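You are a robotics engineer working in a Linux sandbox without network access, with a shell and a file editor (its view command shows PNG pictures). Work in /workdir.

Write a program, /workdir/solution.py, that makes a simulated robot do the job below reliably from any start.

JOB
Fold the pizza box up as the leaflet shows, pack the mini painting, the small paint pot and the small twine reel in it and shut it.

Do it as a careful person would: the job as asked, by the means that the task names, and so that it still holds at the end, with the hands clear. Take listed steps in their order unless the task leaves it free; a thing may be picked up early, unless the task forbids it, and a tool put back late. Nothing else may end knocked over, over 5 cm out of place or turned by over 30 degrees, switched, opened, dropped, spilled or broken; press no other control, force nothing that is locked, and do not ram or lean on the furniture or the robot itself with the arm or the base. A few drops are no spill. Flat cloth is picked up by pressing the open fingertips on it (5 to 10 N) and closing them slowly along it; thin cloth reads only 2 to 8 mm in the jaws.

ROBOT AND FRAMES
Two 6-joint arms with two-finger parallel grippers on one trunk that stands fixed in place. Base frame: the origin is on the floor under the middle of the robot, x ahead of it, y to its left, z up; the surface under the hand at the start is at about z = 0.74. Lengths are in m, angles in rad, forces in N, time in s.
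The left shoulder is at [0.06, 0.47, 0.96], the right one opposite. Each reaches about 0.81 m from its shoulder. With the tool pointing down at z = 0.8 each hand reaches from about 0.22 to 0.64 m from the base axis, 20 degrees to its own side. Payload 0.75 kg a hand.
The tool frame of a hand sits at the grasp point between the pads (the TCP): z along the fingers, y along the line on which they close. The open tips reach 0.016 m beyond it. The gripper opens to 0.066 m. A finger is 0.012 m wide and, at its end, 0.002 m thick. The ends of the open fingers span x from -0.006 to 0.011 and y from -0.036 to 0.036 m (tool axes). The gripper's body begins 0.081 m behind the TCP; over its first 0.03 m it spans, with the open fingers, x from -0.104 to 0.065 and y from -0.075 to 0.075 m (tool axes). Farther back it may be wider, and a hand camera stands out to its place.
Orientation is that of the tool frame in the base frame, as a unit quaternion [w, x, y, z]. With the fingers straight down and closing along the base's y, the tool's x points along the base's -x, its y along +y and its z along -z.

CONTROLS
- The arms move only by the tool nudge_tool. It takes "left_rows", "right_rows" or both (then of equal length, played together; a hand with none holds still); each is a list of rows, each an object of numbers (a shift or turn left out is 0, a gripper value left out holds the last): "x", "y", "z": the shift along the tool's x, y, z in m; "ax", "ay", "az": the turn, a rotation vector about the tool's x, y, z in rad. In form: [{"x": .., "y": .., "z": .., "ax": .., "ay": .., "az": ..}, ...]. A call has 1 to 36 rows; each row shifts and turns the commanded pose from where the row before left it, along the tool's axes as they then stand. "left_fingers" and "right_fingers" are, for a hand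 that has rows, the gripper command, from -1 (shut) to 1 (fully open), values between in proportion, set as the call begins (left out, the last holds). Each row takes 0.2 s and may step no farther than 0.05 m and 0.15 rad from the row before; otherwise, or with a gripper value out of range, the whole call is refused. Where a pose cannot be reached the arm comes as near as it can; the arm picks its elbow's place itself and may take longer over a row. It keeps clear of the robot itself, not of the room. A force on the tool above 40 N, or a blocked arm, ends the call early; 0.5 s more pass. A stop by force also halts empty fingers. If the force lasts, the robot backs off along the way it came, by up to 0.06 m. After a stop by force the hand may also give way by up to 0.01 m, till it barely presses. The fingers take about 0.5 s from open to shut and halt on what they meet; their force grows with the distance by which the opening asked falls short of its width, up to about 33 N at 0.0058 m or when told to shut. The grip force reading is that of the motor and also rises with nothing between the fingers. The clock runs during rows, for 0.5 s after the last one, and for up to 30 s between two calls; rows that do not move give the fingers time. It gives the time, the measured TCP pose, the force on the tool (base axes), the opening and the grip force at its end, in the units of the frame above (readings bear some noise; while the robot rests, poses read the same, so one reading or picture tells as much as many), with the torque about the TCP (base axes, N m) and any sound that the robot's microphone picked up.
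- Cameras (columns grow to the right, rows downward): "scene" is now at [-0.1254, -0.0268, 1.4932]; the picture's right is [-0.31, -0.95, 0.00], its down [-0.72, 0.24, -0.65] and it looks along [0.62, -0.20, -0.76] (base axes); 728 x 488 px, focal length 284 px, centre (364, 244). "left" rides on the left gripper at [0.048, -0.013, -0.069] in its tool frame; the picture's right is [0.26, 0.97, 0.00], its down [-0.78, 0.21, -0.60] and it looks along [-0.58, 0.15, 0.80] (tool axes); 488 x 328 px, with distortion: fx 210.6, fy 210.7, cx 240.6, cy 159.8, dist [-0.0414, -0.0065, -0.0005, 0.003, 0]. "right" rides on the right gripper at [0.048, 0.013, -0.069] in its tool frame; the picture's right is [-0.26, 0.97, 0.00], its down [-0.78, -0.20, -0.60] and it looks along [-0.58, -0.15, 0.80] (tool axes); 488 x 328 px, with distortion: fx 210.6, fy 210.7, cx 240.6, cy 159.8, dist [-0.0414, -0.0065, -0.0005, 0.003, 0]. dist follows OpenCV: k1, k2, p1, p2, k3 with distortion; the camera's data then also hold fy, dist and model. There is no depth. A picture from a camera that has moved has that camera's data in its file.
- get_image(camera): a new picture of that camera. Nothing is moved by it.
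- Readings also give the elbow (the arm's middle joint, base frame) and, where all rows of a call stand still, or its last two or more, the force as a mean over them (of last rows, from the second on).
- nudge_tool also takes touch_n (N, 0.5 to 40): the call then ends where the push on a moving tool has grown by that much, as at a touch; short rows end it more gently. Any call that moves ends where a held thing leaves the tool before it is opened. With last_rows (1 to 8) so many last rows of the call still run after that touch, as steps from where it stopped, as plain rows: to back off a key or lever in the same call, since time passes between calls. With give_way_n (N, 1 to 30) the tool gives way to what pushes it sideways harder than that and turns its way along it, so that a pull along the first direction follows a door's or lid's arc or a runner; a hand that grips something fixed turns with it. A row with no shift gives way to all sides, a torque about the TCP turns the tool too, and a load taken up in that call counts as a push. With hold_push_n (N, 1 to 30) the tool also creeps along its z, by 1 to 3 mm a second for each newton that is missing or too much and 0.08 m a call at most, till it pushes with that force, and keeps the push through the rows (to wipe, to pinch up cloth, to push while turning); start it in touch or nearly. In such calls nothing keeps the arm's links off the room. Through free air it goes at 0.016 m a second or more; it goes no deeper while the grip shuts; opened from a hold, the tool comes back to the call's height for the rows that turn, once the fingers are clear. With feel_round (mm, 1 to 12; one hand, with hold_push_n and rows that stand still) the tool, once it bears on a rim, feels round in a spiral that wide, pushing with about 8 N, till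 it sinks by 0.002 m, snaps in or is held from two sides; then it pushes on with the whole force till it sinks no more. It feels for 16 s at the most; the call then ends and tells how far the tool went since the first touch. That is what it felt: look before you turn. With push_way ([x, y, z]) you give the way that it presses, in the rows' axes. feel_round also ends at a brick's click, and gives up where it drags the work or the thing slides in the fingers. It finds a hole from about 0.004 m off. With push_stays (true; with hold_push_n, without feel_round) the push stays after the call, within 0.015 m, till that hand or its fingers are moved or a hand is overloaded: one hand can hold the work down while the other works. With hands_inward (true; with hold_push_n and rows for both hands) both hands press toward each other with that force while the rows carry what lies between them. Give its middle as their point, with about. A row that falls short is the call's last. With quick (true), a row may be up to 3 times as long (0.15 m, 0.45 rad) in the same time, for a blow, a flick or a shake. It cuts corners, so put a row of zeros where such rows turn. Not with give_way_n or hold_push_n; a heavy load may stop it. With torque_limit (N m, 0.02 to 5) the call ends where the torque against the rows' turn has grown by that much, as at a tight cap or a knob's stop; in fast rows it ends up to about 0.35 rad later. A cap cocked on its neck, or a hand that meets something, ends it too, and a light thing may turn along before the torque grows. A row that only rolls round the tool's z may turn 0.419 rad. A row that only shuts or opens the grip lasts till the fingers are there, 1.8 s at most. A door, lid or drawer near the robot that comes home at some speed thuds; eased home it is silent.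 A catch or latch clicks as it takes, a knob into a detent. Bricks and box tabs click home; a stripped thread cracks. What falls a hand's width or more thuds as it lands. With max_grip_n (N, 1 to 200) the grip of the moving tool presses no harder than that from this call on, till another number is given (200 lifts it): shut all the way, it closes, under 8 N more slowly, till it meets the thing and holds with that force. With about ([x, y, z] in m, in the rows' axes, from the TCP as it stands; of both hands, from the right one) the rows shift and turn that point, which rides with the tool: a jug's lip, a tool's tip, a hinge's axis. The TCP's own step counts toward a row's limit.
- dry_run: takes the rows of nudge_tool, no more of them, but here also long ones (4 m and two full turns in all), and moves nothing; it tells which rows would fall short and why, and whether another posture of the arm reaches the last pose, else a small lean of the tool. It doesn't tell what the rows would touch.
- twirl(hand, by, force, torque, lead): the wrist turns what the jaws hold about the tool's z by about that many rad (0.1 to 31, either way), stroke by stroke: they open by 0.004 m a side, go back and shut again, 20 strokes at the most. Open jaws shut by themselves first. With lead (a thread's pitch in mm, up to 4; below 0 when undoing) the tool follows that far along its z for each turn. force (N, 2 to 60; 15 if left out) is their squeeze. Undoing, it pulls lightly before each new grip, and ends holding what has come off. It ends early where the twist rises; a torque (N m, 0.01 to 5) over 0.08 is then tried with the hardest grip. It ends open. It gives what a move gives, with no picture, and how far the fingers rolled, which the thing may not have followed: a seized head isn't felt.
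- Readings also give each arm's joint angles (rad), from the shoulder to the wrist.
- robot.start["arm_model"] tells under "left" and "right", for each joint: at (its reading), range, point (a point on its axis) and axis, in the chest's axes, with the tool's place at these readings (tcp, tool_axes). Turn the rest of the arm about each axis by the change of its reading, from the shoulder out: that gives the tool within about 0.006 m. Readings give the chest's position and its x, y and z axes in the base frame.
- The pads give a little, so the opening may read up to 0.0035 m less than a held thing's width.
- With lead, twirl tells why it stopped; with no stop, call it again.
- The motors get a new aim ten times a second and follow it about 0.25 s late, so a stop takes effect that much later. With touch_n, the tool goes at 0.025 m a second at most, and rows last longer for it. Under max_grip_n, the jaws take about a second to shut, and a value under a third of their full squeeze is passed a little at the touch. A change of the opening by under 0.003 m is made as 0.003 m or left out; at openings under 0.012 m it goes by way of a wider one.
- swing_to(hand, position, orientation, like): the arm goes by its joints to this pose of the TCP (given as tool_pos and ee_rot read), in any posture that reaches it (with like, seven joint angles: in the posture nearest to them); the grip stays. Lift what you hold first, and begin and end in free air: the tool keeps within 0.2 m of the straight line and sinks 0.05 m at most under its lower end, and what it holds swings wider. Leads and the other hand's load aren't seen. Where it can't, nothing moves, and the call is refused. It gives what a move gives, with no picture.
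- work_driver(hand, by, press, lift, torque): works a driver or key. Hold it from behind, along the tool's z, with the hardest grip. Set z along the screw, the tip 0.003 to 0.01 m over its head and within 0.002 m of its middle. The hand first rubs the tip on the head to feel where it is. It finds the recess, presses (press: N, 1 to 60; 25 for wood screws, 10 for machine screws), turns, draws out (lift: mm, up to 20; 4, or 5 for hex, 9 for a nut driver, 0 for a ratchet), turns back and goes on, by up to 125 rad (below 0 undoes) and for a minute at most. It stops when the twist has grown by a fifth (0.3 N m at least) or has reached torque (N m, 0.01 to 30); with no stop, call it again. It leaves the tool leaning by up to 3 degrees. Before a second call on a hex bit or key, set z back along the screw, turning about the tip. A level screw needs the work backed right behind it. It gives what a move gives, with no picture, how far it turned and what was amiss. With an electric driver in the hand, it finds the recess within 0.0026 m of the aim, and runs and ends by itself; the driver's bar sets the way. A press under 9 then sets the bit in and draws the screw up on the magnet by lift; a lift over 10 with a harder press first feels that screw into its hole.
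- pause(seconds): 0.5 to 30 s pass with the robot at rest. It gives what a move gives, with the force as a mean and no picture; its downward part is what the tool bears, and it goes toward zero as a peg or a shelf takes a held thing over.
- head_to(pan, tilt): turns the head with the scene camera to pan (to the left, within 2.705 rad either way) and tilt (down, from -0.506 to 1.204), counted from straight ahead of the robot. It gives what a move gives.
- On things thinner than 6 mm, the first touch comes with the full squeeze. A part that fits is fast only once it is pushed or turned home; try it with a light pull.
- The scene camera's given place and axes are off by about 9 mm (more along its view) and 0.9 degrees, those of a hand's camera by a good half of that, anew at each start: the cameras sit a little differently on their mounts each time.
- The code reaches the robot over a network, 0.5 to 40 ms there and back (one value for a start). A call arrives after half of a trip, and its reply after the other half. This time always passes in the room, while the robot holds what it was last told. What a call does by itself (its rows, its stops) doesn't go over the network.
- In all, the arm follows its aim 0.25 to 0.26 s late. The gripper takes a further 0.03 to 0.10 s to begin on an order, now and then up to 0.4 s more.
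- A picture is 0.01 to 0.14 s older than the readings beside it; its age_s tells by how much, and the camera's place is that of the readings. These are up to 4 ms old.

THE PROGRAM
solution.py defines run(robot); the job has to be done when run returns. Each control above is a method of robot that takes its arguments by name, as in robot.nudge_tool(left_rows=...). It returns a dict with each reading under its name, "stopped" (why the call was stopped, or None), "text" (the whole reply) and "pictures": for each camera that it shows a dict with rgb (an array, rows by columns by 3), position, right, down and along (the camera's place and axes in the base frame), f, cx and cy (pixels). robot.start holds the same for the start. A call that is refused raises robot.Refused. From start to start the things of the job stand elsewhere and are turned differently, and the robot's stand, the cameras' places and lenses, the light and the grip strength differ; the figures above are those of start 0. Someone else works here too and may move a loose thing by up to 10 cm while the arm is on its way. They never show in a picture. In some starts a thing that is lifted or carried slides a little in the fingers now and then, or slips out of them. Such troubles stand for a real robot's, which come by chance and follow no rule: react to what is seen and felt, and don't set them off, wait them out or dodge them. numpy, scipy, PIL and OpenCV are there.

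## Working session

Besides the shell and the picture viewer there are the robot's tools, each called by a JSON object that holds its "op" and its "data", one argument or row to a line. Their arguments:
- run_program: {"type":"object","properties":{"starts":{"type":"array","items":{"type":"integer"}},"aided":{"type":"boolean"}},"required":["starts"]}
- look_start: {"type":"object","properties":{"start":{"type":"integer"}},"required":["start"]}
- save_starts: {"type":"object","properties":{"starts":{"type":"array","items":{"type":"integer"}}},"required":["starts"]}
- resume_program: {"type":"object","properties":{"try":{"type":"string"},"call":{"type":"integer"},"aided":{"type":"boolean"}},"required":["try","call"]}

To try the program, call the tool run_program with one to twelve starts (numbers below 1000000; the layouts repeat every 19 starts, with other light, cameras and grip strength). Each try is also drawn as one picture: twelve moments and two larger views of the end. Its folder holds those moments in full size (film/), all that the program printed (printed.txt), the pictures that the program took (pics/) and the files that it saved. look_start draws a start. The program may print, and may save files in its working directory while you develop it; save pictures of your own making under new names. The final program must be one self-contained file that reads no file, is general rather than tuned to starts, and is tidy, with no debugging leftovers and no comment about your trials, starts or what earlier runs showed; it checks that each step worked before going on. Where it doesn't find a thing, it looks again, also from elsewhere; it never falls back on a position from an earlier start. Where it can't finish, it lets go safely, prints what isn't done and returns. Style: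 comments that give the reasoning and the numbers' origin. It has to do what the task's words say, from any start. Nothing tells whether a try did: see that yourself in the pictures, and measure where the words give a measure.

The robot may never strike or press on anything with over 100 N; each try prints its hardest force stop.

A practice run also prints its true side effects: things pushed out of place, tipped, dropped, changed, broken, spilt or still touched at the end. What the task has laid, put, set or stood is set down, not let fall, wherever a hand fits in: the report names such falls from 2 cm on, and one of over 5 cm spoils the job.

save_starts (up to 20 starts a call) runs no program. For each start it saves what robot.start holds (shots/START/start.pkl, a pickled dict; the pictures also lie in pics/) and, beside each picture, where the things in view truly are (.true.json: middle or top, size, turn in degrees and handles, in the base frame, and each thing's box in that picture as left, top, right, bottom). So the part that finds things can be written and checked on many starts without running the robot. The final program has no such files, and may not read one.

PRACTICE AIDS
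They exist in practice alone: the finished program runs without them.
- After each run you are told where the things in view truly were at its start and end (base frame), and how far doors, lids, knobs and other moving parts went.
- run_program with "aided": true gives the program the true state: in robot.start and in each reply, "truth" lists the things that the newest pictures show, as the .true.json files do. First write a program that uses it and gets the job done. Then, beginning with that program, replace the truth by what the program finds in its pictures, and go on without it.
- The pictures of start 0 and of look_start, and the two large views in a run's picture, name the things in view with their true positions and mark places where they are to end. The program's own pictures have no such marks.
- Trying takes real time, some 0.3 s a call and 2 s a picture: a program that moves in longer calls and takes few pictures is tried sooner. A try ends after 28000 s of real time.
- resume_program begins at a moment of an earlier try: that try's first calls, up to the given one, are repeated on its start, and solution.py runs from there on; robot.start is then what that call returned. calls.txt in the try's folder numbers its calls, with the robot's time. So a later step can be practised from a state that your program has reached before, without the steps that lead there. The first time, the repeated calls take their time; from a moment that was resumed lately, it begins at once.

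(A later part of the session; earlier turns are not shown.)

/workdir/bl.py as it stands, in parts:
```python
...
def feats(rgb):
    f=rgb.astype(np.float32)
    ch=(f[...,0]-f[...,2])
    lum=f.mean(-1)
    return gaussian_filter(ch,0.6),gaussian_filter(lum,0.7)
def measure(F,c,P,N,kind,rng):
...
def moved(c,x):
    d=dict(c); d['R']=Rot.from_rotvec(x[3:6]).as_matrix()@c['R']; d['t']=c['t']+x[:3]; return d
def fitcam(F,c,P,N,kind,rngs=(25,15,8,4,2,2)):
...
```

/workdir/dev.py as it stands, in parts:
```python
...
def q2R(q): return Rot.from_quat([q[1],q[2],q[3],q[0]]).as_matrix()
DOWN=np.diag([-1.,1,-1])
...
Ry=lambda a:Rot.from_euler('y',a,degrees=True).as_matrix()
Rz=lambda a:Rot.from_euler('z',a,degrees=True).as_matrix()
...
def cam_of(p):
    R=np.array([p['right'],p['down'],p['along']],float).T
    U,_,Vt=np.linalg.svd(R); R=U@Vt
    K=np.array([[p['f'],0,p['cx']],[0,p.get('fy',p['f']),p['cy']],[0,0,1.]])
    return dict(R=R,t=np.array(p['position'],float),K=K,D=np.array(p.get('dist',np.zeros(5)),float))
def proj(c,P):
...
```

View /workdir/tmp/a.png

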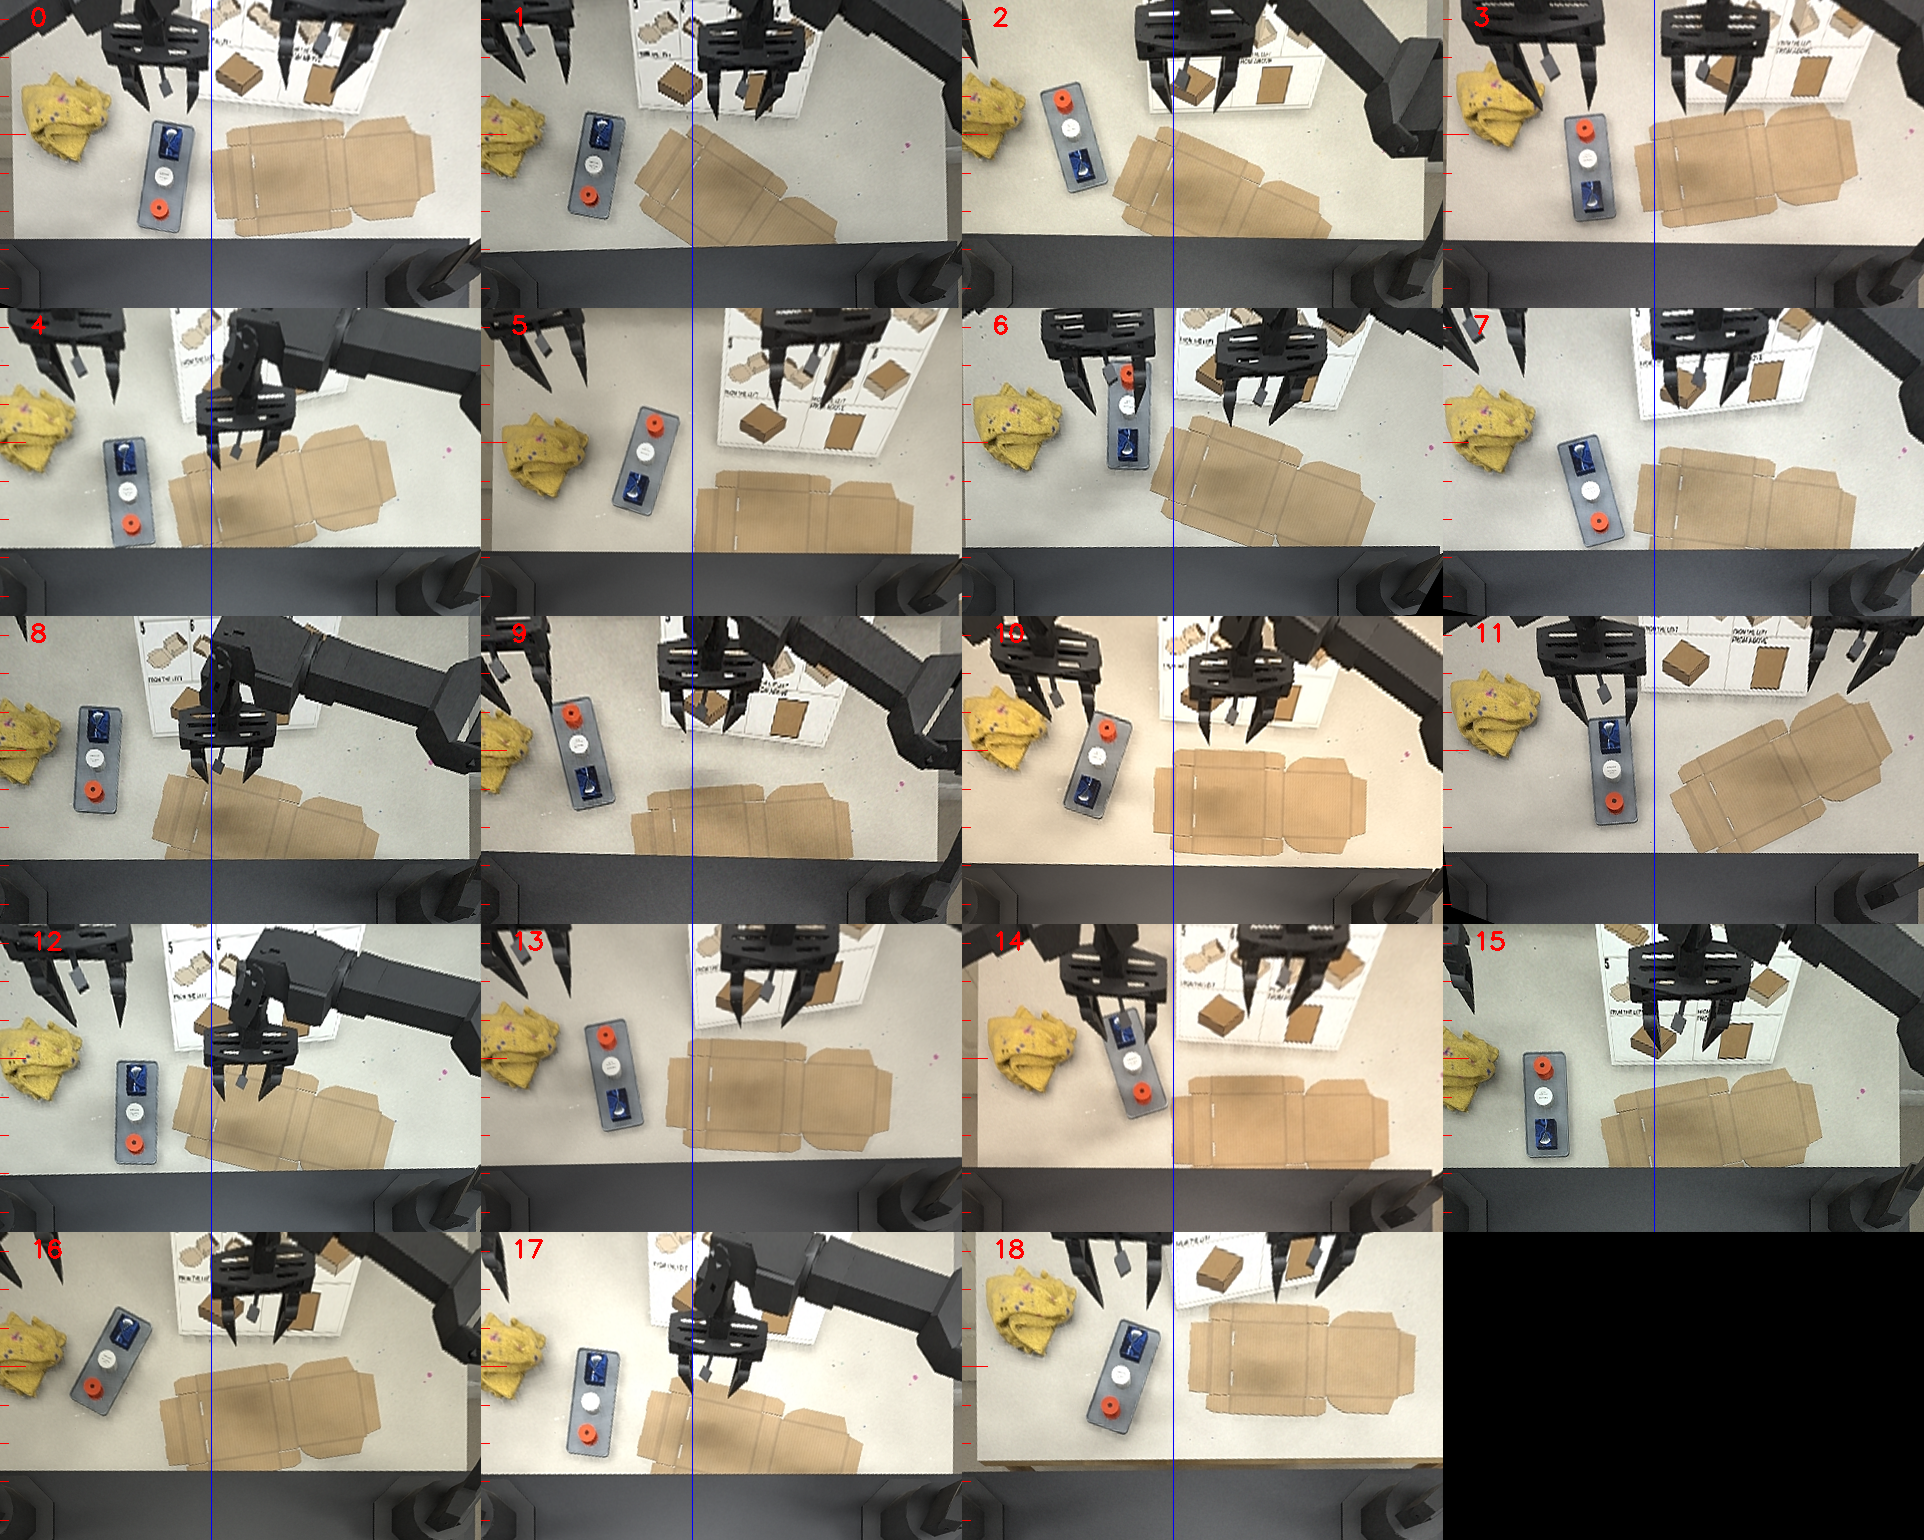

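```bash
cd /workdir; cat >> dev.py <<'EOF'
SG={'left':-1,'right':1}
SH={'left':np.array([0.06,0.47,0.96]),'right':np.array([0.06,-0.47,0.96])}
def rz(a): c,s=np.cos(a),np.sin(a); return np.array([[c,-s,0],[s,c,0],[0,0,1.]])
def ry(a): c,s=np.cos(a),np.sin(a); return np.array([[c,0,s],[0,1.,0],[-s,0,c]])
LT=0.1997
def fkall(h,q):
    """q canonical (6, right-handed signs)"""
    R0=rz(q[0]);R1=R0@ry(q[1]);e=SH[h]+R1@[0.0595,0,0.3];R2=R1@ry(q[2]);w=e+R2[:,2]*0.3
    R3=R2@rz(q[3]);R4=R3@ry(q[4]);R5=R4@rz(q[5])
    p=w+R5[:,2]*LT
    ax=np.array([R0[:,2],R0[:,1],R0[:,1],R2[:,2],R3[:,1],R4[:,2]]);pt=np.array([SH[h],SH[h],e,w,w,w])
    return p,R5,ax,pt
def fk(h,q): return fkall(h,q)[:2]
def jac(h,q):
    p,R,ax,pt=fkall(h,q)
    return np.vstack([np.cross(ax,p-pt).T,ax.T])
def canon(h,j): s=SG[h]; return np.array([s*j[0],j[1],j[3],s*j[4],j[5],s*j[6]])
def uncanon(h,q): s=SG[h]; return [float(x) for x in (s*q[0],q[1],0,q[2],s*q[3],q[4],s*q[5])]
QLO=np.array([-3.054,-1.815,0.035,-3.054,-1.8326,-3.054]);QHI=np.array([3.054,1.2217,3.1067,3.054,2.199,3.054])
def wrap(a): return (a+np.pi)%(2*np.pi)-np.pi
def ik(h,p,R):
    w=np.asarray(p)-R[:,2]*LT-SH[h]
    q0=np.arctan2(w[1],w[0]);r=np.hypot(w[0],w[1]);d=np.hypot(r,w[2])
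    a=np.hypot(0.0595,0.3);b=0.3;o=np.arctan2(0.0595,0.3)
    c=(d*d-a*a-b*b)/(2*a*b)
    if abs(c)>=1: return None
    e=np.arccos(c)
    q1=np.arctan2(r,w[2])-np.arctan2(b*np.sin(e),a+b*np.cos(e))-o
    q2=e+o
    M=(rz(q0)@ry(q1+q2)).T@R
    q4=np.arccos(np.clip(M[2,2],-1,1));q3=np.arctan2(M[1,2],M[0,2]);q5=np.arctan2(M[2,1],-M[2,0])
    return np.array([q0,q1,q2,q3,q4,q5])
def qok(q,m=0.05): return q is not None and (q>QLO+m).all() and (q<QHI-m).all() and q[2]>0.35
def rotv(R): return Rot.from_matrix(R).as_rotvec()
def rotm(v): return Rot.from_rotvec(v).as_matrix()
EOF
cat > solution.py <<'EOF'
import numpy as np, pickle, os, sys, time
sys.path.insert(0,'/workdir')
from dev import *
def run(robot):
    st=robot.start
    log=[st]
    T={t['name']:t for t in st['truth']}
    b=T['pizza box']; o=np.array(b['centre']); yaw=b['yaw']+180
    cmd={h:(np.array(st[h+'_tool_pos']),q2R(st[h+'_ee_rot'])) for h in ('left','right')}
    def go(h,p,R,**k):
        p0,R0=cmd[h]; p=np.array(p,float)
        q0=ik(h,p0,R0);q1=ik(h,p,R)
        n=int(max(1,np.ceil(np.abs(q1-q0).max()/0.07)))
        rows=[];pc,Rc=p0,R0
        for i in range(n):
            pn,Rn=fk(h,q0+(q1-q0)*(i+1)/n)
            d=Rc.T@(pn-pc);rv=rotv(Rc.T@Rn)
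            rows.append(dict(x=d[0],y=d[1],z=d[2],ax=rv[0],ay=rv[1],az=rv[2]))
            pc,Rc=pn,Rn
        rows=[{a:float(b) for a,b in r.items()} for r in rows]+[{}]*2
        for i in range(0,len(rows),36):
            r=robot.nudge_tool(**{h+'_rows':rows[i:i+36]},**k)
        cmd[h]=(p,R)
        r['cmd']=(h,q0,q1)
        if r['stopped']: print(r['stopped'])
        log.append(r)
        return r
    def pic(c):
        r=robot.get_image(camera=c); log.append(r)
    rng=np.random.default_rng(1)
    go('left',[0.3,0.45,1.05],DOWN)
    for h in ('right','left'):
        n=0
        while n<30:
            R=rotm(np.r_[rng.uniform(-0.8,0.8,2),0])@Rz(rng.uniform(-150,150))@DOWN
            al=R@[-0.58,-0.15*SG[h],0.8]
            if al[2]>-0.6 or R[2,2]>-0.7: continue
            tg=o+Rz(yaw)@[rng.uniform(-0.05,0.05),rng.uniform(-0.2,0.1),0]
            c=tg-(al+R@[0.25,0,0.2])*rng.uniform(0.18,0.3)
            p=c-R@[0.048,0.013*SG[h],-0.069]
            q=ik(h,p,R)
            if not qok(q) or q[4]<0.3 or abs(q[3])>1.3 or p[2]<0.83: continue
            w=p-R[:,2]*0.12
            if not(0.28<p[0]<0.47 and 0.28<w[0]<0.47): continue
            q0=ik(h,*cmd[h])
            ps=np.array([fk(h,q0+(q-q0)*s)[0] for s in np.linspace(0,1,10)])
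            if ps[:,2].min()<0.81 or ps[:,0].max()>0.49 or ps[:,0].min()<0.26: continue
            go(h,p,R);pic(h);n+=1
        go(h,[0.3,-0.5*SG[h],1.05],DOWN)
    pic('scene')
    pickle.dump(log,open('log.pkl','wb'))
EOF
```

```text
(no output)
```

{"op": "run_program", "data": {
  "starts": [10,12,13],
  "aided": true
}}

```text
start 10: the program crashed; ended at 17 s after 8 calls; force stops 0; side effects: none; picture: runs/005_start10/film.png
truly, at the start (base frame, m): pizza box middle [0.386, -0.138, 0.741], turned 179.0 degrees; mini painting middle [0.401, 0.235, 0.752], turned 72.0 degrees; pizza box inside top [0.386, -0.139, 0.743], turned 179.0 degrees; small paint pot middle [0.487, 0.207, 0.754], turned 72.0 degrees; small twine reel middle [0.561, 0.183, 0.754], turned 72.0 degrees; pizza box right side middle [0.27, -0.135, 0.741], turned to 0.0 degrees (shut 90.0, open 0.0); pizza box front wall middle [0.388, -0.017, 0.741], turned to -0.0 degrees (shut 90.0, open 0.0); pizza box right front ear middle [0.272, -0.013, 0.741], turned to -0.0 degrees (shut 90.0, open 0.0); kit tray middle [0.477, 0.21, 0.745], turned 72.0 degrees; pizza box wall top middle [0.388, 0.01, 0.741], turned to -0.0 degrees (shut 90.0, open 0.0); pizza box inner wall middle [0.389, 0.037, 0.741], turned to 0.0 degrees (shut 90.0, open 0.0); pizza box left side middle [0.501, -0.14, 0.741], turned to 0.0 degrees (shut 90.0, open 0.0); pizza box back wall middle [0.383, -0.258, 0.741], turned to -0.0 degrees (shut 90.0, open 0.0); pizza box right back ear middle [0.268, -0.256, 0.741], turned to 0.0 degrees (shut 90.0, open 0.0); pizza box left front ear middle [0.503, -0.017, 0.741], turned to -0.0 degrees (shut 90.0, open 0.0); pizza box left back ear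 middle [0.499, -0.26, 0.741], turned to 0.0 degrees (shut 90.0, open 0.0)
truly, at the end (base frame, m): pizza box middle [0.386, -0.138, 0.741], turned 179.0 degrees; mini painting middle [0.401, 0.235, 0.752], turned 72.0 degrees; pizza box inside top [0.386, -0.139, 0.743], turned 179.0 degrees; small paint pot middle [0.487, 0.207, 0.754], turned 72.0 degrees; small twine reel middle [0.561, 0.183, 0.754], turned 72.0 degrees; pizza box right back ear middle [0.268, -0.256, 0.741], turned to 0.0 degrees (shut 90.0, open 0.0); pizza box back wall middle [0.383, -0.258, 0.741], turned to -0.0 degrees (shut 90.0, open 0.0); pizza box right side middle [0.27, -0.135, 0.741], turned to 0.0 degrees (shut 90.0, open 0.0); pizza box right lid wing middle [0.275, -0.375, 0.741], turned to 0.0 degrees (shut 90.0, open 0.0); pizza box lid middle [0.381, -0.374, 0.741], turned to 0.0 degrees (shut 90.0, open 0.0); pizza box left back ear middle [0.499, -0.26, 0.741], turned to 0.0 degrees (shut 90.0, open 0.0); pizza box left side middle [0.501, -0.14, 0.741], turned to 0.0 degrees (shut 90.0, open 0.0); pizza box front wall middle [0.388, -0.017, 0.741], turned to -0.0 degrees (shut 90.0, open 0.0); pizza box right front ear middle [0.272, -0.013, 0.741], turned to -0.0 degrees (shut 90.0, open 0.0); pizza box left lid wing middle [0.487, -0.379, 0.741], turned to 0.0 degrees (shut 90.0, open 0.0); pizza box wall top middle [0.388, 0.01, 0.741], turned to -0.0 degrees (shut 90.0, open 0.0)
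truly, parts that move: pizza box right side turns from 90 (shut) to 0 (open) degrees: 0 at the start, 0 to 0 on the way, 0 at the end; pizza box front wall turns from 90 (shut) to 0 (open) degrees: -0 at the start, -0 to -0 on the way, -0 at the end; pizza box right front ear turns from 90 (shut) to 0 (open) degrees: -0 at the start, -0 to -0 on the way, -0 at the end; pizza box wall top turns from 90 (shut) to 0 (open) degrees: -0 at the start, -0 to -0 on the way, -0 at the end; pizza box inner wall turns from 90 (shut) to 0 (open) degrees: 0 at the start, 0 to 0 on the way, 0 at the end; pizza box left side turns from 90 (shut) to 0 (open) degrees: 0 at the start, 0 to 0 on the way, 0 at the end; pizza box back wall turns from 90 (shut) to 0 (open) degrees: -0 at the start, -0 to -0 on the way, -0 at the end; pizza box right back ear turns from 90 (shut) to 0 (open) degrees: 0 at the start, 0 to 0 on the way, 0 at the end
Traceback (most recent call last):
  File "solution.py", line 48, in run
    go(h,p,R);pic(h);n+=1
    ~~^^^^^^^
  File "solution.py", line 22, in go
    r=robot.nudge_tool(**{h+'_rows':rows[i:i+36]},**k)
Refused: row 1 steps farther than a row can; nothing moved

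start 12: the program ran to its end; ended at 356 s after 135 calls; force stops 0; side effects: none; picture: runs/005_start12/film.png
truly, at the start (base frame, m): pizza box middle [0.368, -0.109, 0.741], turned 165.0 degrees; mini painting middle [0.455, 0.193, 0.752], turned -92.0 degrees; pizza box inside top [0.367, -0.11, 0.743], turned 165.0 degrees; small paint pot middle [0.365, 0.197, 0.754], turned -92.0 degrees; small twine reel middle [0.288, 0.199, 0.754], turned -92.0 degrees; pizza box right side middle [0.256, -0.079, 0.741], turned to 0.0 degrees (shut 90.0, open 0.0); pizza box right front ear middle [0.287, 0.039, 0.741], turned to -0.0 degrees (shut 90.0, open 0.0); pizza box front wall middle [0.399, 0.008, 0.741], turned to -0.0 degrees (shut 90.0, open 0.0); pizza box right back ear middle [0.226, -0.196, 0.741], turned to 0.0 degrees (shut 90.0, open 0.0); pizza box wall top middle [0.406, 0.034, 0.741], turned to -0.0 degrees (shut 90.0, open 0.0); pizza box inner wall middle [0.412, 0.06, 0.741], turned to 0.0 degrees (shut 90.0, open 0.0); pizza box back wall middle [0.337, -0.226, 0.741], turned to -0.0 degrees (shut 90.0, open 0.0); pizza box left side middle [0.48, -0.138, 0.741], turned to 0.0 degrees (shut 90.0, open 0.0); pizza box left front ear middle [0.511, -0.02, 0.741], turned to -0.0 degrees (shut 90.0, open 0.0); pizza box left back ear middle [0.449, -0.255, 0.741], turned to 0.0 degrees (shut 90.0, open 0.0); kit tray middle [0.375, 0.196, 0.745], turned -92.0 degrees
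truly, at the end (base frame, m): pizza box middle [0.368, -0.109, 0.741], turned 165.0 degrees; mini painting middle [0.455, 0.193, 0.752], turned -92.0 degrees; pizza box inside top [0.367, -0.11, 0.743], turned 165.0 degrees; small paint pot middle [0.365, 0.197, 0.754], turned -92.0 degrees; small twine reel middle [0.288, 0.199, 0.754], turned -92.0 degrees; pizza box lid flap middle [0.279, -0.445, 0.741], turned to 0.0 degrees (shut 90.0, open 0.0); pizza box lid middle [0.308, -0.337, 0.741], turned to 0.0 degrees (shut 90.0, open 0.0); pizza box left lid wing middle [0.409, -0.367, 0.741], turned to 0.0 degrees (shut 90.0, open 0.0); yellow t-shirt middle [0.515, 0.455, 0.762], its own corners (two of the hem, then the upper outer ends) [[0.566, 0.478, 0.743], [0.511, 0.449, 0.742], [0.483, 0.517, 0.741], [0.559, 0.34, 0.741]], the middle of its top edge [0.47, 0.42, 0.742], 22% lying open; pizza box right lid wing middle [0.204, -0.313, 0.741], turned to 0.0 degrees (shut 90.0, open 0.0); pizza box back wall middle [0.337, -0.226, 0.741], turned to -0.0 degrees (shut 90.0, open 0.0); pizza box left back ear middle [0.449, -0.255, 0.741], turned to 0.0 degrees (shut 90.0, open 0.0); kit tray middle [0.375, 0.196, 0.745], turned -92.0 degrees; pizza box right back ear middle [0.226, -0.196, 0.741], turned to 0.0 degrees (shut 90.0, open 0.0)
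truly, parts that move: pizza box right side turns from 90 (shut) to 0 (open) degrees: 0 at the start, 0 to 0 on the way, 0 at the end; pizza box right front ear turns from 90 (shut) to 0 (open) degrees: -0 at the start, -0 to -0 on the way, -0 at the end; pizza box front wall turns from 90 (shut) to 0 (open) degrees: -0 at the start, -0 to -0 on the way, -0 at the end; pizza box right back ear turns from 90 (shut) to 0 (open) degrees: 0 at the start, 0 to 0 on the way, 0 at the end; pizza box wall top turns from 90 (shut) to 0 (open) degrees: -0 at the start, -0 to -0 on the way, -0 at the end; pizza box inner wall turns from 90 (shut) to 0 (open) degrees: 0 at the start, 0 to 0 on the way, 0 at the end; pizza box back wall turns from 90 (shut) to 0 (open) degrees: -0 at the start, -0 to -0 on the way, -0 at the end; pizza box left side turns from 90 (shut) to 0 (open) degrees: 0 at the start, 0 to 0 on the way, 0 at the end

start 13: the program crashed; ended at 20 s after 9 calls; force stops 0; side effects: none; picture: runs/005_start13/film.png
truly, at the start (base frame, m): pizza box middle [0.385, -0.135, 0.741], turned 176.0 degrees; mini painting middle [0.361, 0.185, 0.752], turned 99.0 degrees; pizza box inside top [0.385, -0.137, 0.743], turned 176.0 degrees; small paint pot middle [0.45, 0.2, 0.754], turned 99.0 degrees; small twine reel middle [0.527, 0.213, 0.754], turned 99.0 degrees; pizza box right side middle [0.27, -0.127, 0.741], turned to 0.0 degrees (shut 90.0, open 0.0); pizza box front wall middle [0.393, -0.014, 0.741], turned to -0.0 degrees (shut 90.0, open 0.0); pizza box right front ear middle [0.278, -0.005, 0.741], turned to -0.0 degrees (shut 90.0, open 0.0); pizza box right back ear middle [0.262, -0.247, 0.741], turned to 0.0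 degrees (shut 90.0, open 0.0); pizza box back wall middle [0.377, -0.255, 0.741], turned to -0.0 degrees (shut 90.0, open 0.0); kit tray middle [0.44, 0.198, 0.745], turned 99.0 degrees; pizza box wall top middle [0.395, 0.013, 0.741], turned to -0.0 degrees (shut 90.0, open 0.0); pizza box left side middle [0.501, -0.143, 0.741], turned to 0.0 degrees (shut 90.0, open 0.0); pizza box inner wall middle [0.397, 0.04, 0.741], turned to 0.0 degrees (shut 90.0, open 0.0); pizza box left front ear middle [0.509, -0.02, 0.741], turned to -0.0 degrees (shut 90.0, open 0.0); pizza box left back ear middle [0.493, -0.262, 0.741], turned to 0.0 degrees (shut 90.0, open 0.0)
truly, at the end (base frame, m): pizza box middle [0.385, -0.135, 0.741], turned 176.0 degrees; mini painting middle [0.361, 0.185, 0.752], turned 99.0 degrees; pizza box inside top [0.385, -0.137, 0.743], turned 176.0 degrees; small paint pot middle [0.45, 0.2, 0.754], turned 99.0 degrees; small twine reel middle [0.527, 0.213, 0.754], turned 99.0 degrees; pizza box right back ear middle [0.262, -0.247, 0.741], turned to 0.0 degrees (shut 90.0, open 0.0); pizza box back wall middle [0.377, -0.255, 0.741], turned to -0.0 degrees (shut 90.0, open 0.0); pizza box right side middle [0.27, -0.127, 0.741], turned to 0.0 degrees (shut 90.0, open 0.0); pizza box right lid wing middle [0.264, -0.367, 0.741], turned to 0.0 degrees (shut 90.0, open 0.0); pizza box lid middle [0.37, -0.371, 0.741], turned to 0.0 degrees (shut 90.0, open 0.0); pizza box left back ear middle [0.493, -0.262, 0.741], turned to 0.0 degrees (shut 90.0, open 0.0); pizza box left side middle [0.501, -0.143, 0.741], turned to 0.0 degrees (shut 90.0, open 0.0); pizza box right front ear middle [0.278, -0.005, 0.741], turned to -0.0 degrees (shut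 90.0, open 0.0); pizza box front wall middle [0.393, -0.014, 0.741], turned to -0.0 degrees (shut 90.0, open 0.0); pizza box left lid wing middle [0.475, -0.381, 0.741], turned to 0.0 degrees (shut 90.0, open 0.0); pizza box wall top middle [0.395, 0.013, 0.741], turned to -0.0 degrees (shut 90.0, open 0.0)
truly, parts that move: pizza box right side turns from 90 (shut) to 0 (open) degrees: 0 at the start, 0 to 0 on the way, 0 at the end; pizza box front wall turns from 90 (shut) to 0 (open) degrees: -0 at the start, -0 to -0 on the way, -0 at the end; pizza box right front ear turns from 90 (shut) to 0 (open) degrees: -0 at the start, -0 to -0 on the way, -0 at the end; pizza box right back ear turns from 90 (shut) to 0 (open) degrees: 0 at the start, 0 to 0 on the way, 0 at the end; pizza box back wall turns from 90 (shut) to 0 (open) degrees: -0 at the start, -0 to -0 on the way, -0 at the end; pizza box wall top turns from 90 (shut) to 0 (open) degrees: -0 at the start, -0 to -0 on the way, -0 at the end; pizza box left side turns from 90 (shut) to 0 (open) degrees: 0 at the start, 0 to 0 on the way, 0 at the end; pizza box inner wall turns from 90 (shut) to 0 (open) degrees: 0 at the start, 0 to 0 on the way, 0 at the end
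Traceback (most recent call last):
  File "solution.py", line 48, in run
    go(h,p,R);pic(h);n+=1
    ~~^^^^^^^
  File "solution.py", line 22, in go
    r=robot.nudge_tool(**{h+'_rows':rows[i:i+36]},**k)
Refused: row 1 steps farther than a row can; nothing moved
```

```bash
cd /workdir; cat > bl2.py <<'EOF'
from bl import *
import bl
HALF=[(0,198.3),(34.5,198.3),None,(34.5,201.25),(67.5,201.25),None,(67.5,198.3),(86.2,198.3),(88.6,152),None,(95,153.7),(128,153.7),(137.8,134.5),(137.8,94),None,
 (139.6,94),(139.6,-94),None,(137.7,-94),(137.7,-128.6),(127.8,-148.2),(102,-148.2),None,(98.4,-154.5),(111,-166.5),(120,-180),(127,-194.4),(127,-305.3),(87.6,-321.2),None,(82.2,-328.5),(70.6,-367.6),(0,-367.6)]
CRE=[((91.7,-88),(91.7,88)),((0,96.4),(26,96.4)),((74,96.4),(88,96.4)),((0,-96.4),(86,-96.4)),((0,-144.35),(82,-144.35)),((87,-160),(87,-318)),((0,-327.4),(78,-327.4)),((98,92.85),(134,92.85)),((98,-92.85),(134,-92.85))]
def flat_samples():
    S=[(a,b) for a,b in zip(HALF,HALF[1:]) if a and b]
    pts=[];nrm=[];kind=[]
    for k,L in enumerate((S,CRE)):
        for a,b in L:
            a=np.array(a,float);b=np.array(b,float);l=np.linalg.norm(a-b);n=max(2,int(l/4))
            d=(b-a)/l; N=np.array([-d[1],d[0]])
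            for s in np.linspace(2.5/l,1-2.5/l,n):
                for m in (1,-1):
                    q=a+(b-a)*s
                    pts.append([m*q[0],q[1],0]);nrm.append([m*N[0],N[1],0]);kind.append(k)
    return np.array(pts)/1000,np.array(nrm),np.array(kind)
EOF
cat > t3.py <<'EOF'
from bl2 import *
import sys
run=sys.argv[1]
log=pickle.load(open(f'runs/{run}/log.pkl','rb'))
T={}
for r in log:
    for t in r['truth']: T[t['name']]=t
piv={'pizza box':(0,0),'pizza box front wall':(0,120.5),'pizza box inner wall':(0,174.7),'pizza box wall top':(0,147.6),'pizza box lid':(0,-236),'pizza box lid flap':(0,-347.5),'pizza box left side':(115.7,0),'pizza box right side':(-115.7,0),'pizza box back wall':(0,-120.5)}
A=np.array([piv[k] for k in piv if k in T])/1000;B=np.array([T[k]['centre'][:2] for k in piv if k in T])
s=least_squares(lambda x:(A@rz(x[2])[:2,:2].T+x[:2]-B).ravel(),[0.3,0,0]); o=np.r_[s.x[:2],0.743];yaw=s.x[2]
print(o,np.degrees(yaw),np.abs(s.fun).max())
P,N,kind=flat_samples(); P=P@rz(yaw).T+o; N=N@rz(yaw).T
data=[];last={}
for i,r in enumerate(log[1:],1):
    for h,p in r['pictures'].items():
        if h=='scene': continue
        c=cam_of(p);F=feats(p['rgb']);best=None
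        for x0 in ([last[h]] if h in last else [])+[np.r_[0,0,0,0,0,a] for a in (0,-.07,.07)]:
            c1,e,n=fitcam(F,moved(c,x0),P,N,kind)
            if best is None or n>best[2]: best=(c1,e,n)
            if e<0.2 and n>200: break
        c1,e,n=best
        x=np.r_[c1['t']-c['t'],rotv(c1['R']@c['R'].T)]
        if e<0.2 and n>200: last[h]=x
        m,nn,ok=measure(F,c1,P,N,kind,2)
        rd=log[i-1]
        q=canon(h,rd[h+'_joint angles'])
        print(h,x[:3]*1000,np.degrees(x[3:]),round(e,2),n,q.round(2))
        data.append(dict(h=h,q=q,c=c,c1=c1,e=e,n=n,P=P[ok],m=m[ok],nn=nn[ok],rd={k:v for k,v in rd.items() if k not in('pictures','truth','text')}))
pickle.dump(data,open(f'tmp/{run}.pkl','wb'))
EOF
time python3 t3.py 005_start12
```

```text
[ 0.368  -0.1088  0.743 ] -14.783968008986243 0.0006617209653468903
right [ 1.7025 -3.7819  4.4033] [ 3.0114  2.4452 -1.4556] 0.27 233 [0.66 0.78 1.11 0.08 1.79 1.69]
right [ 3.192  -4.0601  0.3549] [ 1.93    2.7103 -0.8953] 0.17 164 [ 0.97  0.41  1.44  0.03  1.3  -0.36]
right [ 4.4875 -5.2549  4.8617] [ 3.3246  1.5761 -0.9726] 0.17 333 [0.52 0.45 1.37 0.45 1.39 0.78]
right [-0.3316 -3.3236  0.825 ] [ 2.4495  2.1961 -1.4064] 0.18 243 [ 0.73  0.58  1.37 -0.13  1.41  2.36]
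right [ 3.6801 -1.6066  2.0972] [ 2.4029  0.714  -2.1011] 0.23 235 [0.43 0.15 2.15 0.42 0.78 2.35]
right [ 5.8918 -5.4774  3.4782] [ 2.8512 -1.1257 -2.535 ] 0.23 362 [-0.15 -0.1   2.42  0.95  1.03  0.33]
right [ 3.0916 -3.6048  4.0495] [ 3.1645  1.7429 -1.0418] 0.22 380 [0.57 0.23 1.62 0.35 1.46 0.39]
right [ 0.7316 -3.8008  3.7994] [ 2.3449  2.494  -1.2917] 0.22 262 [0.86 0.77 1.14 0.03 1.55 1.47]
right [ 4.8746 -4.784   2.0632] [ 3.1213  1.9887 -0.8934] 0.15 108 [ 0.68  0.86  1.    0.44  1.58 -0.07]
right [ 3.6416 -2.9614 -3.7272] [ 2.5001  2.2089 -1.0204] 0.24 190 [ 0.75  0.45  1.4  -0.    1.21 -1.64]
right [ 2.7869 -2.2114  1.3692] [ 2.7184  1.625  -1.5645] 0.19 209 [0.65 0.55 1.46 0.33 1.13 2.94]
right [ 5.5375 -5.8397  3.0339] [ 1.6475 -0.9681 -3.131 ] 0.27 179 [-0.04  0.08  2.56  1.3   0.67  1.33]
right [ 7.3823 -5.1966  2.1472] [ 2.3535  0.5922 -2.5921] 0.2 251 [0.45 0.33 2.04 0.97 0.6  1.86]
right [ 1.053  -1.3395  5.4994] [ 3.3433  0.6318 -1.4547] 0.2 278 [0.32 0.24 1.73 0.37 1.42 1.97]
right [ 0.7592 -4.8778  1.4342] [ 1.7093  2.7762 -0.9264] 0.22 310 [ 1.    0.64  1.17 -0.12  1.68  0.71]
right [ 1.5192 -3.5931 -2.1394] [ 1.9195  2.7808 -0.9577] 0.21 334 [ 0.92  0.39  1.44 -0.12  1.68 -0.68]
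right [ 1.7033 -4.068   1.4559] [ 1.6501  2.3421 -1.2311] 0.18 266 [ 1.01  0.49  1.45 -0.01  1.15  0.8 ]
right [ 6.9251 -3.0485  4.3174] [ 2.5142  0.528  -2.5972] 0.21 303 [0.43 0.1  2.25 0.96 0.78 0.74]
right [ 0.4055 -1.6364  2.1545] [ 3.1466  0.4203 -1.3968] 0.21 400 [0.28 0.08 1.89 0.22 1.14 2.62]
right [ 3.0787 -5.2656 -2.6238] [ 1.2238  1.8509 -1.8852] 0.24 263 [ 1.    0.16  1.99 -0.39  0.64 -2.91]
right [ 3.6658 -1.7457  2.8799] [ 2.2796  1.5242 -1.93  ] 0.26 224 [ 0.63 -0.02  2.15  0.27  0.78  0.89]
right [ 1.0618 -2.5171  2.0948] [ 2.7261  1.7991 -0.9634] 0.21 321 [0.67 0.56 1.29 0.16 1.32 2.56]
right [ 6.8365 -5.8335  0.3203] [ 1.4379  1.6086 -2.1812] 0.16 169 [0.93 0.44 1.83 0.02 0.38 1.65]
right [ 3.55   -2.4008  3.9009] [ 3.2731  0.424  -1.85  ] 0.28 263 [0.27 0.01 2.09 0.56 1.25 0.44]
right [ 3.9803 -3.0062  1.8379] [ 2.5086  1.1423 -1.8179] 0.18 401 [ 0.52 -0.18  2.29  0.38  0.68  2.43]
right [-0.3042 -1.5811 -2.2318] [ 1.803   2.0111 -1.6958] 0.28 184 [ 0.87  0.08  1.97 -0.05  1.08 -1.05]
right [ 1.116  -5.2794  2.833 ] [ 2.1737  2.3998 -0.6833] 0.22 240 [0.91 0.72 1.04 0.06 1.55 0.9 ]
right [ 3.3109 -3.0046  1.6603] [ 3.1305  1.0992 -1.6996] 0.26 167 [ 0.49  0.54  1.51  0.43  1.32 -0.06]
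right [ 1.4408 -4.0987  1.8344] [ 2.1992  2.4387 -0.5252] 0.18 413 [0.9  0.72 1.   0.05 1.36 2.43]
right [-1.702  -2.7507  0.3626] [ 2.2511  2.2091 -0.6557] 0.2 211 [ 0.81  0.57  1.23 -0.11  1.48  2.5 ]
left [ 3.3714  3.6907 -0.8527] [ 0.7557  1.2084 -1.1379] 0.08 276 [-0.96  0.83  0.71 -0.39  1.33 -1.07]
left [ 8.9537  2.2556 -5.0762] [1.9838 1.8047 0.2393] 0.11 164 [-1.15  1.13  0.34  0.28  1.43 -1.95]
left [ 9.1474  3.1845 -5.0659] [1.6661 1.4784 0.1403] 0.07 142 [-1.16  0.73  1.09  0.19  0.99 -2.76]
left [ 3.5807  0.3609 -0.3671] [-0.1362  1.5329 -1.2809] 0.11 268 [-0.66  0.59  1.23 -0.59  1.16 -2.14]
left [3.9425 2.283  0.2289] [ 0.2411  1.3209 -1.3512] 0.09 292 [-0.89  0.79  0.92 -0.62  1.19 -1.54]
left [ 9.9353  2.2735 -4.6433] [1.6184 1.7139 0.3126] 0.09 140 [-1.03  0.61  1.37  0.14  0.68 -2.38]
left [ 6.8774  1.1281 -3.3656] [ 0.6836  1.5759 -0.8035] 0.12 241 [-0.96  0.75  1.24 -0.43  0.68 -2.47]
left [ 3.7536  5.9653 -2.4238] [ 1.0016  1.3831 -0.2371] 0.11 219 [-1.    0.5   1.34 -0.01  1.06 -0.32]
left [ 2.9333  6.1717 -2.9169] [ 0.5051  1.4554 -0.3354] 0.11 545 [-0.94  0.35  1.53 -0.16  1.05  0.7 ]
left [ 6.4099  7.2684 -1.8652] [ 1.0451  1.4867 -0.4143] 0.1 419 [-1.16  0.73  0.79  0.06  1.57  0.69]
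left [ 3.9619  5.8657 -0.6088] [ 1.1729  1.8109 -0.7135] 0.08 128 [-1.02  1.14  0.31 -0.11  1.77 -1.21]
left [ 4.0967  2.344  -2.9757] [ 0.8529  1.6926 -1.1303] 0.08 168 [-0.86  1.03  0.44 -0.2   1.51 -2.37]
left [ 4.1057  1.2833 -1.8917] [ 0.7102  1.4881 -0.7669] 0.13 221 [-0.91  0.71  1.19 -0.4   0.87 -1.56]
left [3.1155 1.2064 0.8469] [-0.0257  1.211  -1.3004] 0.06 181 [-0.76  0.84  0.95 -0.72  1.11 -1.18]
left [3.9435 0.0035 0.5659] [-0.2149  1.4026 -0.8481] 0.13 228 [-0.86  0.52  1.7  -0.93  0.58 -0.79]
left [ 4.8748 -0.8562  1.9162] [-0.616   1.4533 -1.0877] 0.1 155 [-0.71  0.68  1.47 -0.96  0.89 -1.34]
left [ 6.2136  3.451  -4.0092] [ 1.5152  1.1589 -0.4565] 0.08 303 [-1.18  0.95  0.69 -0.02  1.08 -1.76]
left [ 6.798   3.4694 -4.7235] [ 1.2427  1.6036 -0.2639] 0.08 131 [-0.99  0.86  0.96  0.07  1.09 -2.92]
left [ 4.052   1.944  -1.7083] [ 0.8097  1.2797 -0.8801] 0.11 398 [-1.    0.61  1.17 -0.43  0.94 -1.27]
left [ 2.728   3.6022 -0.0264] [ 0.5378  1.4926 -1.3022] 0.1 235 [-0.78  1.    0.48 -0.38  1.58 -1.26]
left [ 3.5911 -0.1487  1.4158] [-0.5542  1.3613 -0.7674] 0.09 249 [-0.73  0.6   1.63 -1.    0.64 -0.02]
left [ 3.6646  6.2746 -2.0224] [ 0.8238  1.3949 -0.2452] 0.07 238 [-1.02  0.64  1.28 -0.09  1.    0.26]
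left [ 7.0286  1.3976 -3.8744] [ 0.3933  1.9277 -1.2317] 0.1 395 [-0.76  0.78  0.81 -0.36  1.23 -2.98]
left [ 7.7576  7.3661 -4.1652] [ 0.8898  1.5791 -0.1064] 0.11 325 [-1.08  0.69  1.22  0.04  0.93  1.31]
left [ 5.67    2.1381 -0.4154] [ 0.8522  1.2165 -1.0372] 0.1 365 [-1.08  0.86  0.86 -0.58  0.83 -0.86]
left [ 8.7455  3.7765 -4.9805] [ 1.3204  1.6779 -0.0567] 0.14 320 [-1.01  0.43  1.45  0.13  0.85  2.73]
left [ 3.6786  4.9111 -1.5996] [ 0.8628  1.1907 -1.0391] 0.06 158 [-0.96  0.99  0.48 -0.26  1.39 -0.85]
left [3.0487 6.4463 0.7205] [ 0.0399  1.2855 -1.2828] 0.15 423 [-0.79  0.96  0.55 -0.52  1.67  0.  ]
left [ 4.2807  2.8564 -2.6013] [ 1.1082  1.3769 -0.2869] 0.09 217 [-0.99  0.6   1.33 -0.18  0.79 -0.83]
left [ 4.845   3.3758 -2.9135] [ 1.3548  1.2455 -0.7137] 0.06 176 [-1.1   1.    0.5  -0.11  1.32 -1.58]
real	0m9.705s
user	0m9.745s
sys	0m0.080s
```

```bash
cd /workdir; cat >> dev.py <<'EOF'
def gravity(h,q):
    p,R,ax,pt=fkall(h,q)
    e,w=pt[2],pt[3]
    ms=[(0.8,(SH[h]+e)/2,1),(0.75,e+(w-e)*0.6,2),(0.7,w+R[:,2]*0.1,5)]
    tau=np.zeros(6)
    for m,c,k in ms:
        for i in range(k+1): tau[i]+=np.cross(c-pt[i],[0,0,-9.81*m])@ax[i]
    return tau
EOF
cat > t4.py <<'EOF'
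from bl2 import *
import sys
for run in sys.argv[1:]:
  data=pickle.load(open(f'tmp/{run}.pkl','rb'))
  for h in ('right','left'):
    D=[d for d in data if d['h']==h and d['e']<0.35 and d['n']>100]
    for d in D:
        rd=d['rd']; p=np.array(rd[h+'_tool_pos']);R=q2R(rd[h+'_ee_rot'])
        d['tau']=gravity(h,d['q']); d['dq']=rd['cmd'][2]-d['q']; d['mv']=np.sign(rd['cmd'][2]-rd['cmd'][1])
        d['tm']=jac(h,d['q']).T@np.r_[rd[h+'_contact_force'],rd[h+'_ft_torque']]
    print(h,'Kp',[np.round(np.polyfit([d['dq'][i] for d in D],[d['tm'][i] for d in D],1),2) for i in range(6)])
    print('  lag',np.round([np.median([d['dq'][i]*d['mv'][i] for d in D]) for i in range(6)],4),'sd',np.std([d['dq'] for d in D],0),'mean',np.mean([d['dq'] for d in D],0))
    def cam(d,dq,mt):
        p0,R0=fk(h,d['q']);p1,R1=fk(h,d['q']+dq)
        c=d['c'];t=R0.T@(c['t']-p0)+mt[:3];Rc=rotm(mt[3:])@R0.T@c['R']
        return dict(c,R=R1@Rc,t=p1+R1@t)
    for name,ft in dict(off=[],grav=[lambda d:d['tau']],gs=[lambda d:d['tau'],lambda d:np.tanh(d['tau']/0.03)],gm=[lambda d:d['tau'],lambda d:d['mv']],gsm=[lambda d:d['tau'],lambda d:np.tanh(d['tau']/0.03),lambda d:d['mv']]).items():
        def cams(x):
            return [cam(d,x[6:12]+sum(x[12+6*k:18+6*k]*f(d) for k,f in enumerate(ft)),x[:6]) for d in D]
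        def f(x):
            return np.concatenate([((proj(c,d['P'][::3])-d['m'][::3])*d['nn'][::3]).sum(1) for c,d in zip(cams(x),D)]+[x*20])
        s=least_squares(f,np.zeros(12+6*len(ft)),loss='soft_l1',f_scale=0.5,x_scale=0.01,max_nfev=15)
        E=np.array([np.r_[((d['c1']['t']+d['c1']['R'][:,2]*0.1)-(c['t']+c['R'][:,2]*0.1))*1000,np.degrees(rotv(d['c1']['R']@c['R'].T))] for c,d in zip(cams(s.x),D)])
        print(name,'rms px',np.sqrt(np.mean(s.fun**2)).round(3),'E',E.std(0).round(2))
        print('   mount',(s.x[:3]*1000).round(1),np.degrees(s.x[3:6]).round(2),np.degrees(s.x[6:]).reshape(-1,6).round(2).tolist())
EOF
time python3 t4.py 005_start12
```

```text
right Kp [array([20.16, -0.04]), array([-0.59,  0.27]), array([-168.4 ,    0.21]), array([-2.02,  0.02]), array([124.51,   0.35]), array([-2.05,  0.01])]
  lag [0.0006 0.0094 0.0053 0.0049 0.0035 0.0051] sd [0.0031 0.0123 0.0088 0.0053 0.0051 0.0064] mean [ 0.0004 -0.0063  0.0018 -0.0095 -0.0034  0.0065]
off rms px 0.517 E [0.87 0.48 0.47 0.12 0.2  0.09]
   mount [-0.1 -1.9  1.7] [0.   0.14 0.03] [[-1.32, -0.17, -0.01, 3.29, 0.25, -1.19]]
grav rms px 0.488 E [0.88 0.54 0.48 0.13 0.21 0.08]
   mount [-0.1 -1.6  2. ] [0.03 0.11 0.3 ] [[-1.28, -0.56, -0.01, 3.24, 0.15, -1.44], [-0.0, 0.04, 0.05, -0.08, -0.03, 0.0]]
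gs rms px 0.487 E [0.88 0.53 0.48 0.13 0.21 0.08]
   mount [-0.1 -1.6  2. ] [0.03 0.11 0.27] [[-1.28, -0.27, -0.01, 3.25, 0.15, -1.41], [-0.0, 0.04, 0.05, -0.0, -0.0, 0.0], [-0.0, -0.27, -0.01, -0.01, -0.01, 0.0]]
gm rms px 0.48 E [0.85 0.56 0.49 0.13 0.21 0.09]
   mount [-0.1 -1.2  2.2] [0.06 0.1  0.63] [[-1.29, -0.58, 0.01, 3.26, 0.14, -1.77], [0.0, 0.04, 0.05, -0.08, -0.06, 0.0], [0.02, -0.01, -0.0, 0.01, -0.01, -0.01]]
gsm rms px 0.479 E [0.85 0.56 0.49 0.13 0.21 0.09]
   mount [-0.1 -1.2  2.2] [0.06 0.09 0.62] [[-1.3, -0.28, 0.0, 3.26, 0.14, -1.78], [0.0, 0.04, 0.05, -0.04, -0.02, -0.0], [-0.0, -0.28, 0.0, -0.01, -0.01, -0.0], [0.02, -0.01, -0.01, 0.01, -0.01, -0.01]]
left Kp [array([-39.97,  -0.05]), array([1.97, 0.72]), array([14.4 , -0.05]), array([-10.03,   0.05]), array([-37.24,  -0.28]), array([0.99, 0.01])]
  lag [ 0.0008  0.0135  0.0053  0.0034 -0.0028  0.0037] sd [0.0023 0.0149 0.0208 0.0053 0.0107 0.0076] mean [-0.0008 -0.0189  0.0198 -0.0014 -0.0134 -0.0003]
off rms px 0.491 E [0.58 0.73 0.38 0.13 0.18 0.07]
   mount [ 0.9 -3.7  4.8] [-0.36 -0.1  -2.51] [[0.87, -0.06, -0.18, -0.93, 1.82, 3.76]]
grav rms px 0.448 E [0.59 0.71 0.34 0.11 0.17 0.07]
   mount [ 1.7 -2.   2.8] [-0.35 -0.17 -0.55] [[0.83, 0.63, -0.86, -0.84, 1.85, 1.78], [0.0, -0.04, 0.11, -0.64, -0.25, 0.0]]
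gs rms px 0.44 E [0.61 0.69 0.34 0.11 0.16 0.07]
   mount [ 1.7 -1.9  2.8] [-0.36 -0.17 -0.42] [[0.83, 0.33, -0.47, -0.85, 1.87, 1.64], [0.0, -0.05, 0.13, -0.61, -0.11, 0.0], [-0.0, 0.33, -0.47, -0.01, -0.05, 0.0]]
gm rms px 0.442 E [0.57 0.68 0.32 0.11 0.16 0.07]
   mount [ 1.9 -1.3  2.8] [-0.34 -0.17  0.26] [[0.83, 0.58, -0.84, -0.85, 1.86, 0.98], [0.0, -0.04, 0.11, -0.65, -0.27, -0.0], [-0.01, -0.01, -0.01, -0.01, -0.02, -0.0]]
gsm rms px 0.433 E [0.59 0.67 0.33 0.11 0.16 0.07]
   mount [ 1.8 -1.3  3. ] [-0.35 -0.17  0.19] [[0.84, 0.31, -0.45, -0.87, 1.87, 1.06], [-0.0, -0.04, 0.13, -0.57, -0.11, -0.0], [-0.0, 0.31, -0.45, -0.01, -0.05, 0.0], [-0.01, -0.01, -0.01, -0.01, -0.02, -0.02]]
real	0m10.220s
user	0m19.583s
sys	0m0.068s
```

```bash
cd /workdir; cat > rig.py <<'EOF'
from dev import *
def rows_for(p0,R0,poses,step=0.045,turn=0.14):
    rows=[]
    for p,R in poses:
        rv=rotv(R0.T@R);n=int(max(1,np.ceil(np.linalg.norm(p-p0)/step),np.ceil(np.linalg.norm(rv)/turn)))
        Rc=R0
        for i in range(n):
            d=Rc.T@(p-p0)/n
            rows.append({k:float(v) for k,v in zip(('x','y','z','ax','ay','az'),np.r_[d,rv/n])})
            Rc=Rc@rotm(rv/n)
        p0,R0=p,R
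    return rows
EOF
cat > solution.py <<'EOF'
import numpy as np, pickle, os, sys, time
sys.path.insert(0,'/workdir')
from rig import *
def run(robot):
    st=robot.start
    log=[st]
    cmd={h:(np.array(st[h+'_tool_pos']),q2R(st[h+'_ee_rot'])) for h in ('left','right')}
    def go(h,p,R,**k):
        p=np.array(p,float)
        q0=ik(h,*cmd[h]);q1=ik(h,p,R); print(q1)
        n=int(max(1,np.ceil(np.abs(q1-q0).max()/0.07)))
        rows=rows_for(*cmd[h],[fk(h,q0+(q1-q0)*(i+1)/n) for i in range(n)])+[{}]*2
        for i in range(0,len(rows),36):
            r=robot.nudge_tool(**{h+'_rows':rows[i:i+36]},**k)
        cmd[h]=(p,R)
        if r['stopped']: print(r['stopped'])
        log.append(r)
    def pic(c):
        r=robot.get_image(camera=c); log.append(r)
    go('left',[0.35,0.3,1.05],DOWN)
    for f in (1,0.5,0,-0.5,-1,1):
        for h in cmd:
            go(h,*cmd[h],**{h+'_fingers':f}); pic(h)
    go('right',[0.35,-0.12,0.85],DOWN)
    go('left',[0.35,0.12,0.92],Rz(-90)@Ry(-50)@DOWN)
    for a in (0,90,-90,-135):
        go('right',[0.35,-0.12,0.85],Rz(a)@DOWN); pic('left')
    go('right',[0.35,-0.12,0.85],Rz(90)@DOWN,right_fingers=-1); pic('left')
    go('right',[0.35,-0.12,0.85],Rz(-90)@DOWN); pic('left')
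    go('left',[0.35,0.2,0.95],Rz(-90)@Ry(-50)@DOWN); pic('left')
    go('right',[0.35,-0.12,0.85],DOWN,right_fingers=1); pic('left')
    go('left',[0.35,0.05,0.85],Rz(-130)@Ry(-30)@DOWN); pic('left')
    pickle.dump(log,open('log.pkl','wb'))
EOF
```

```text
(no output)
```

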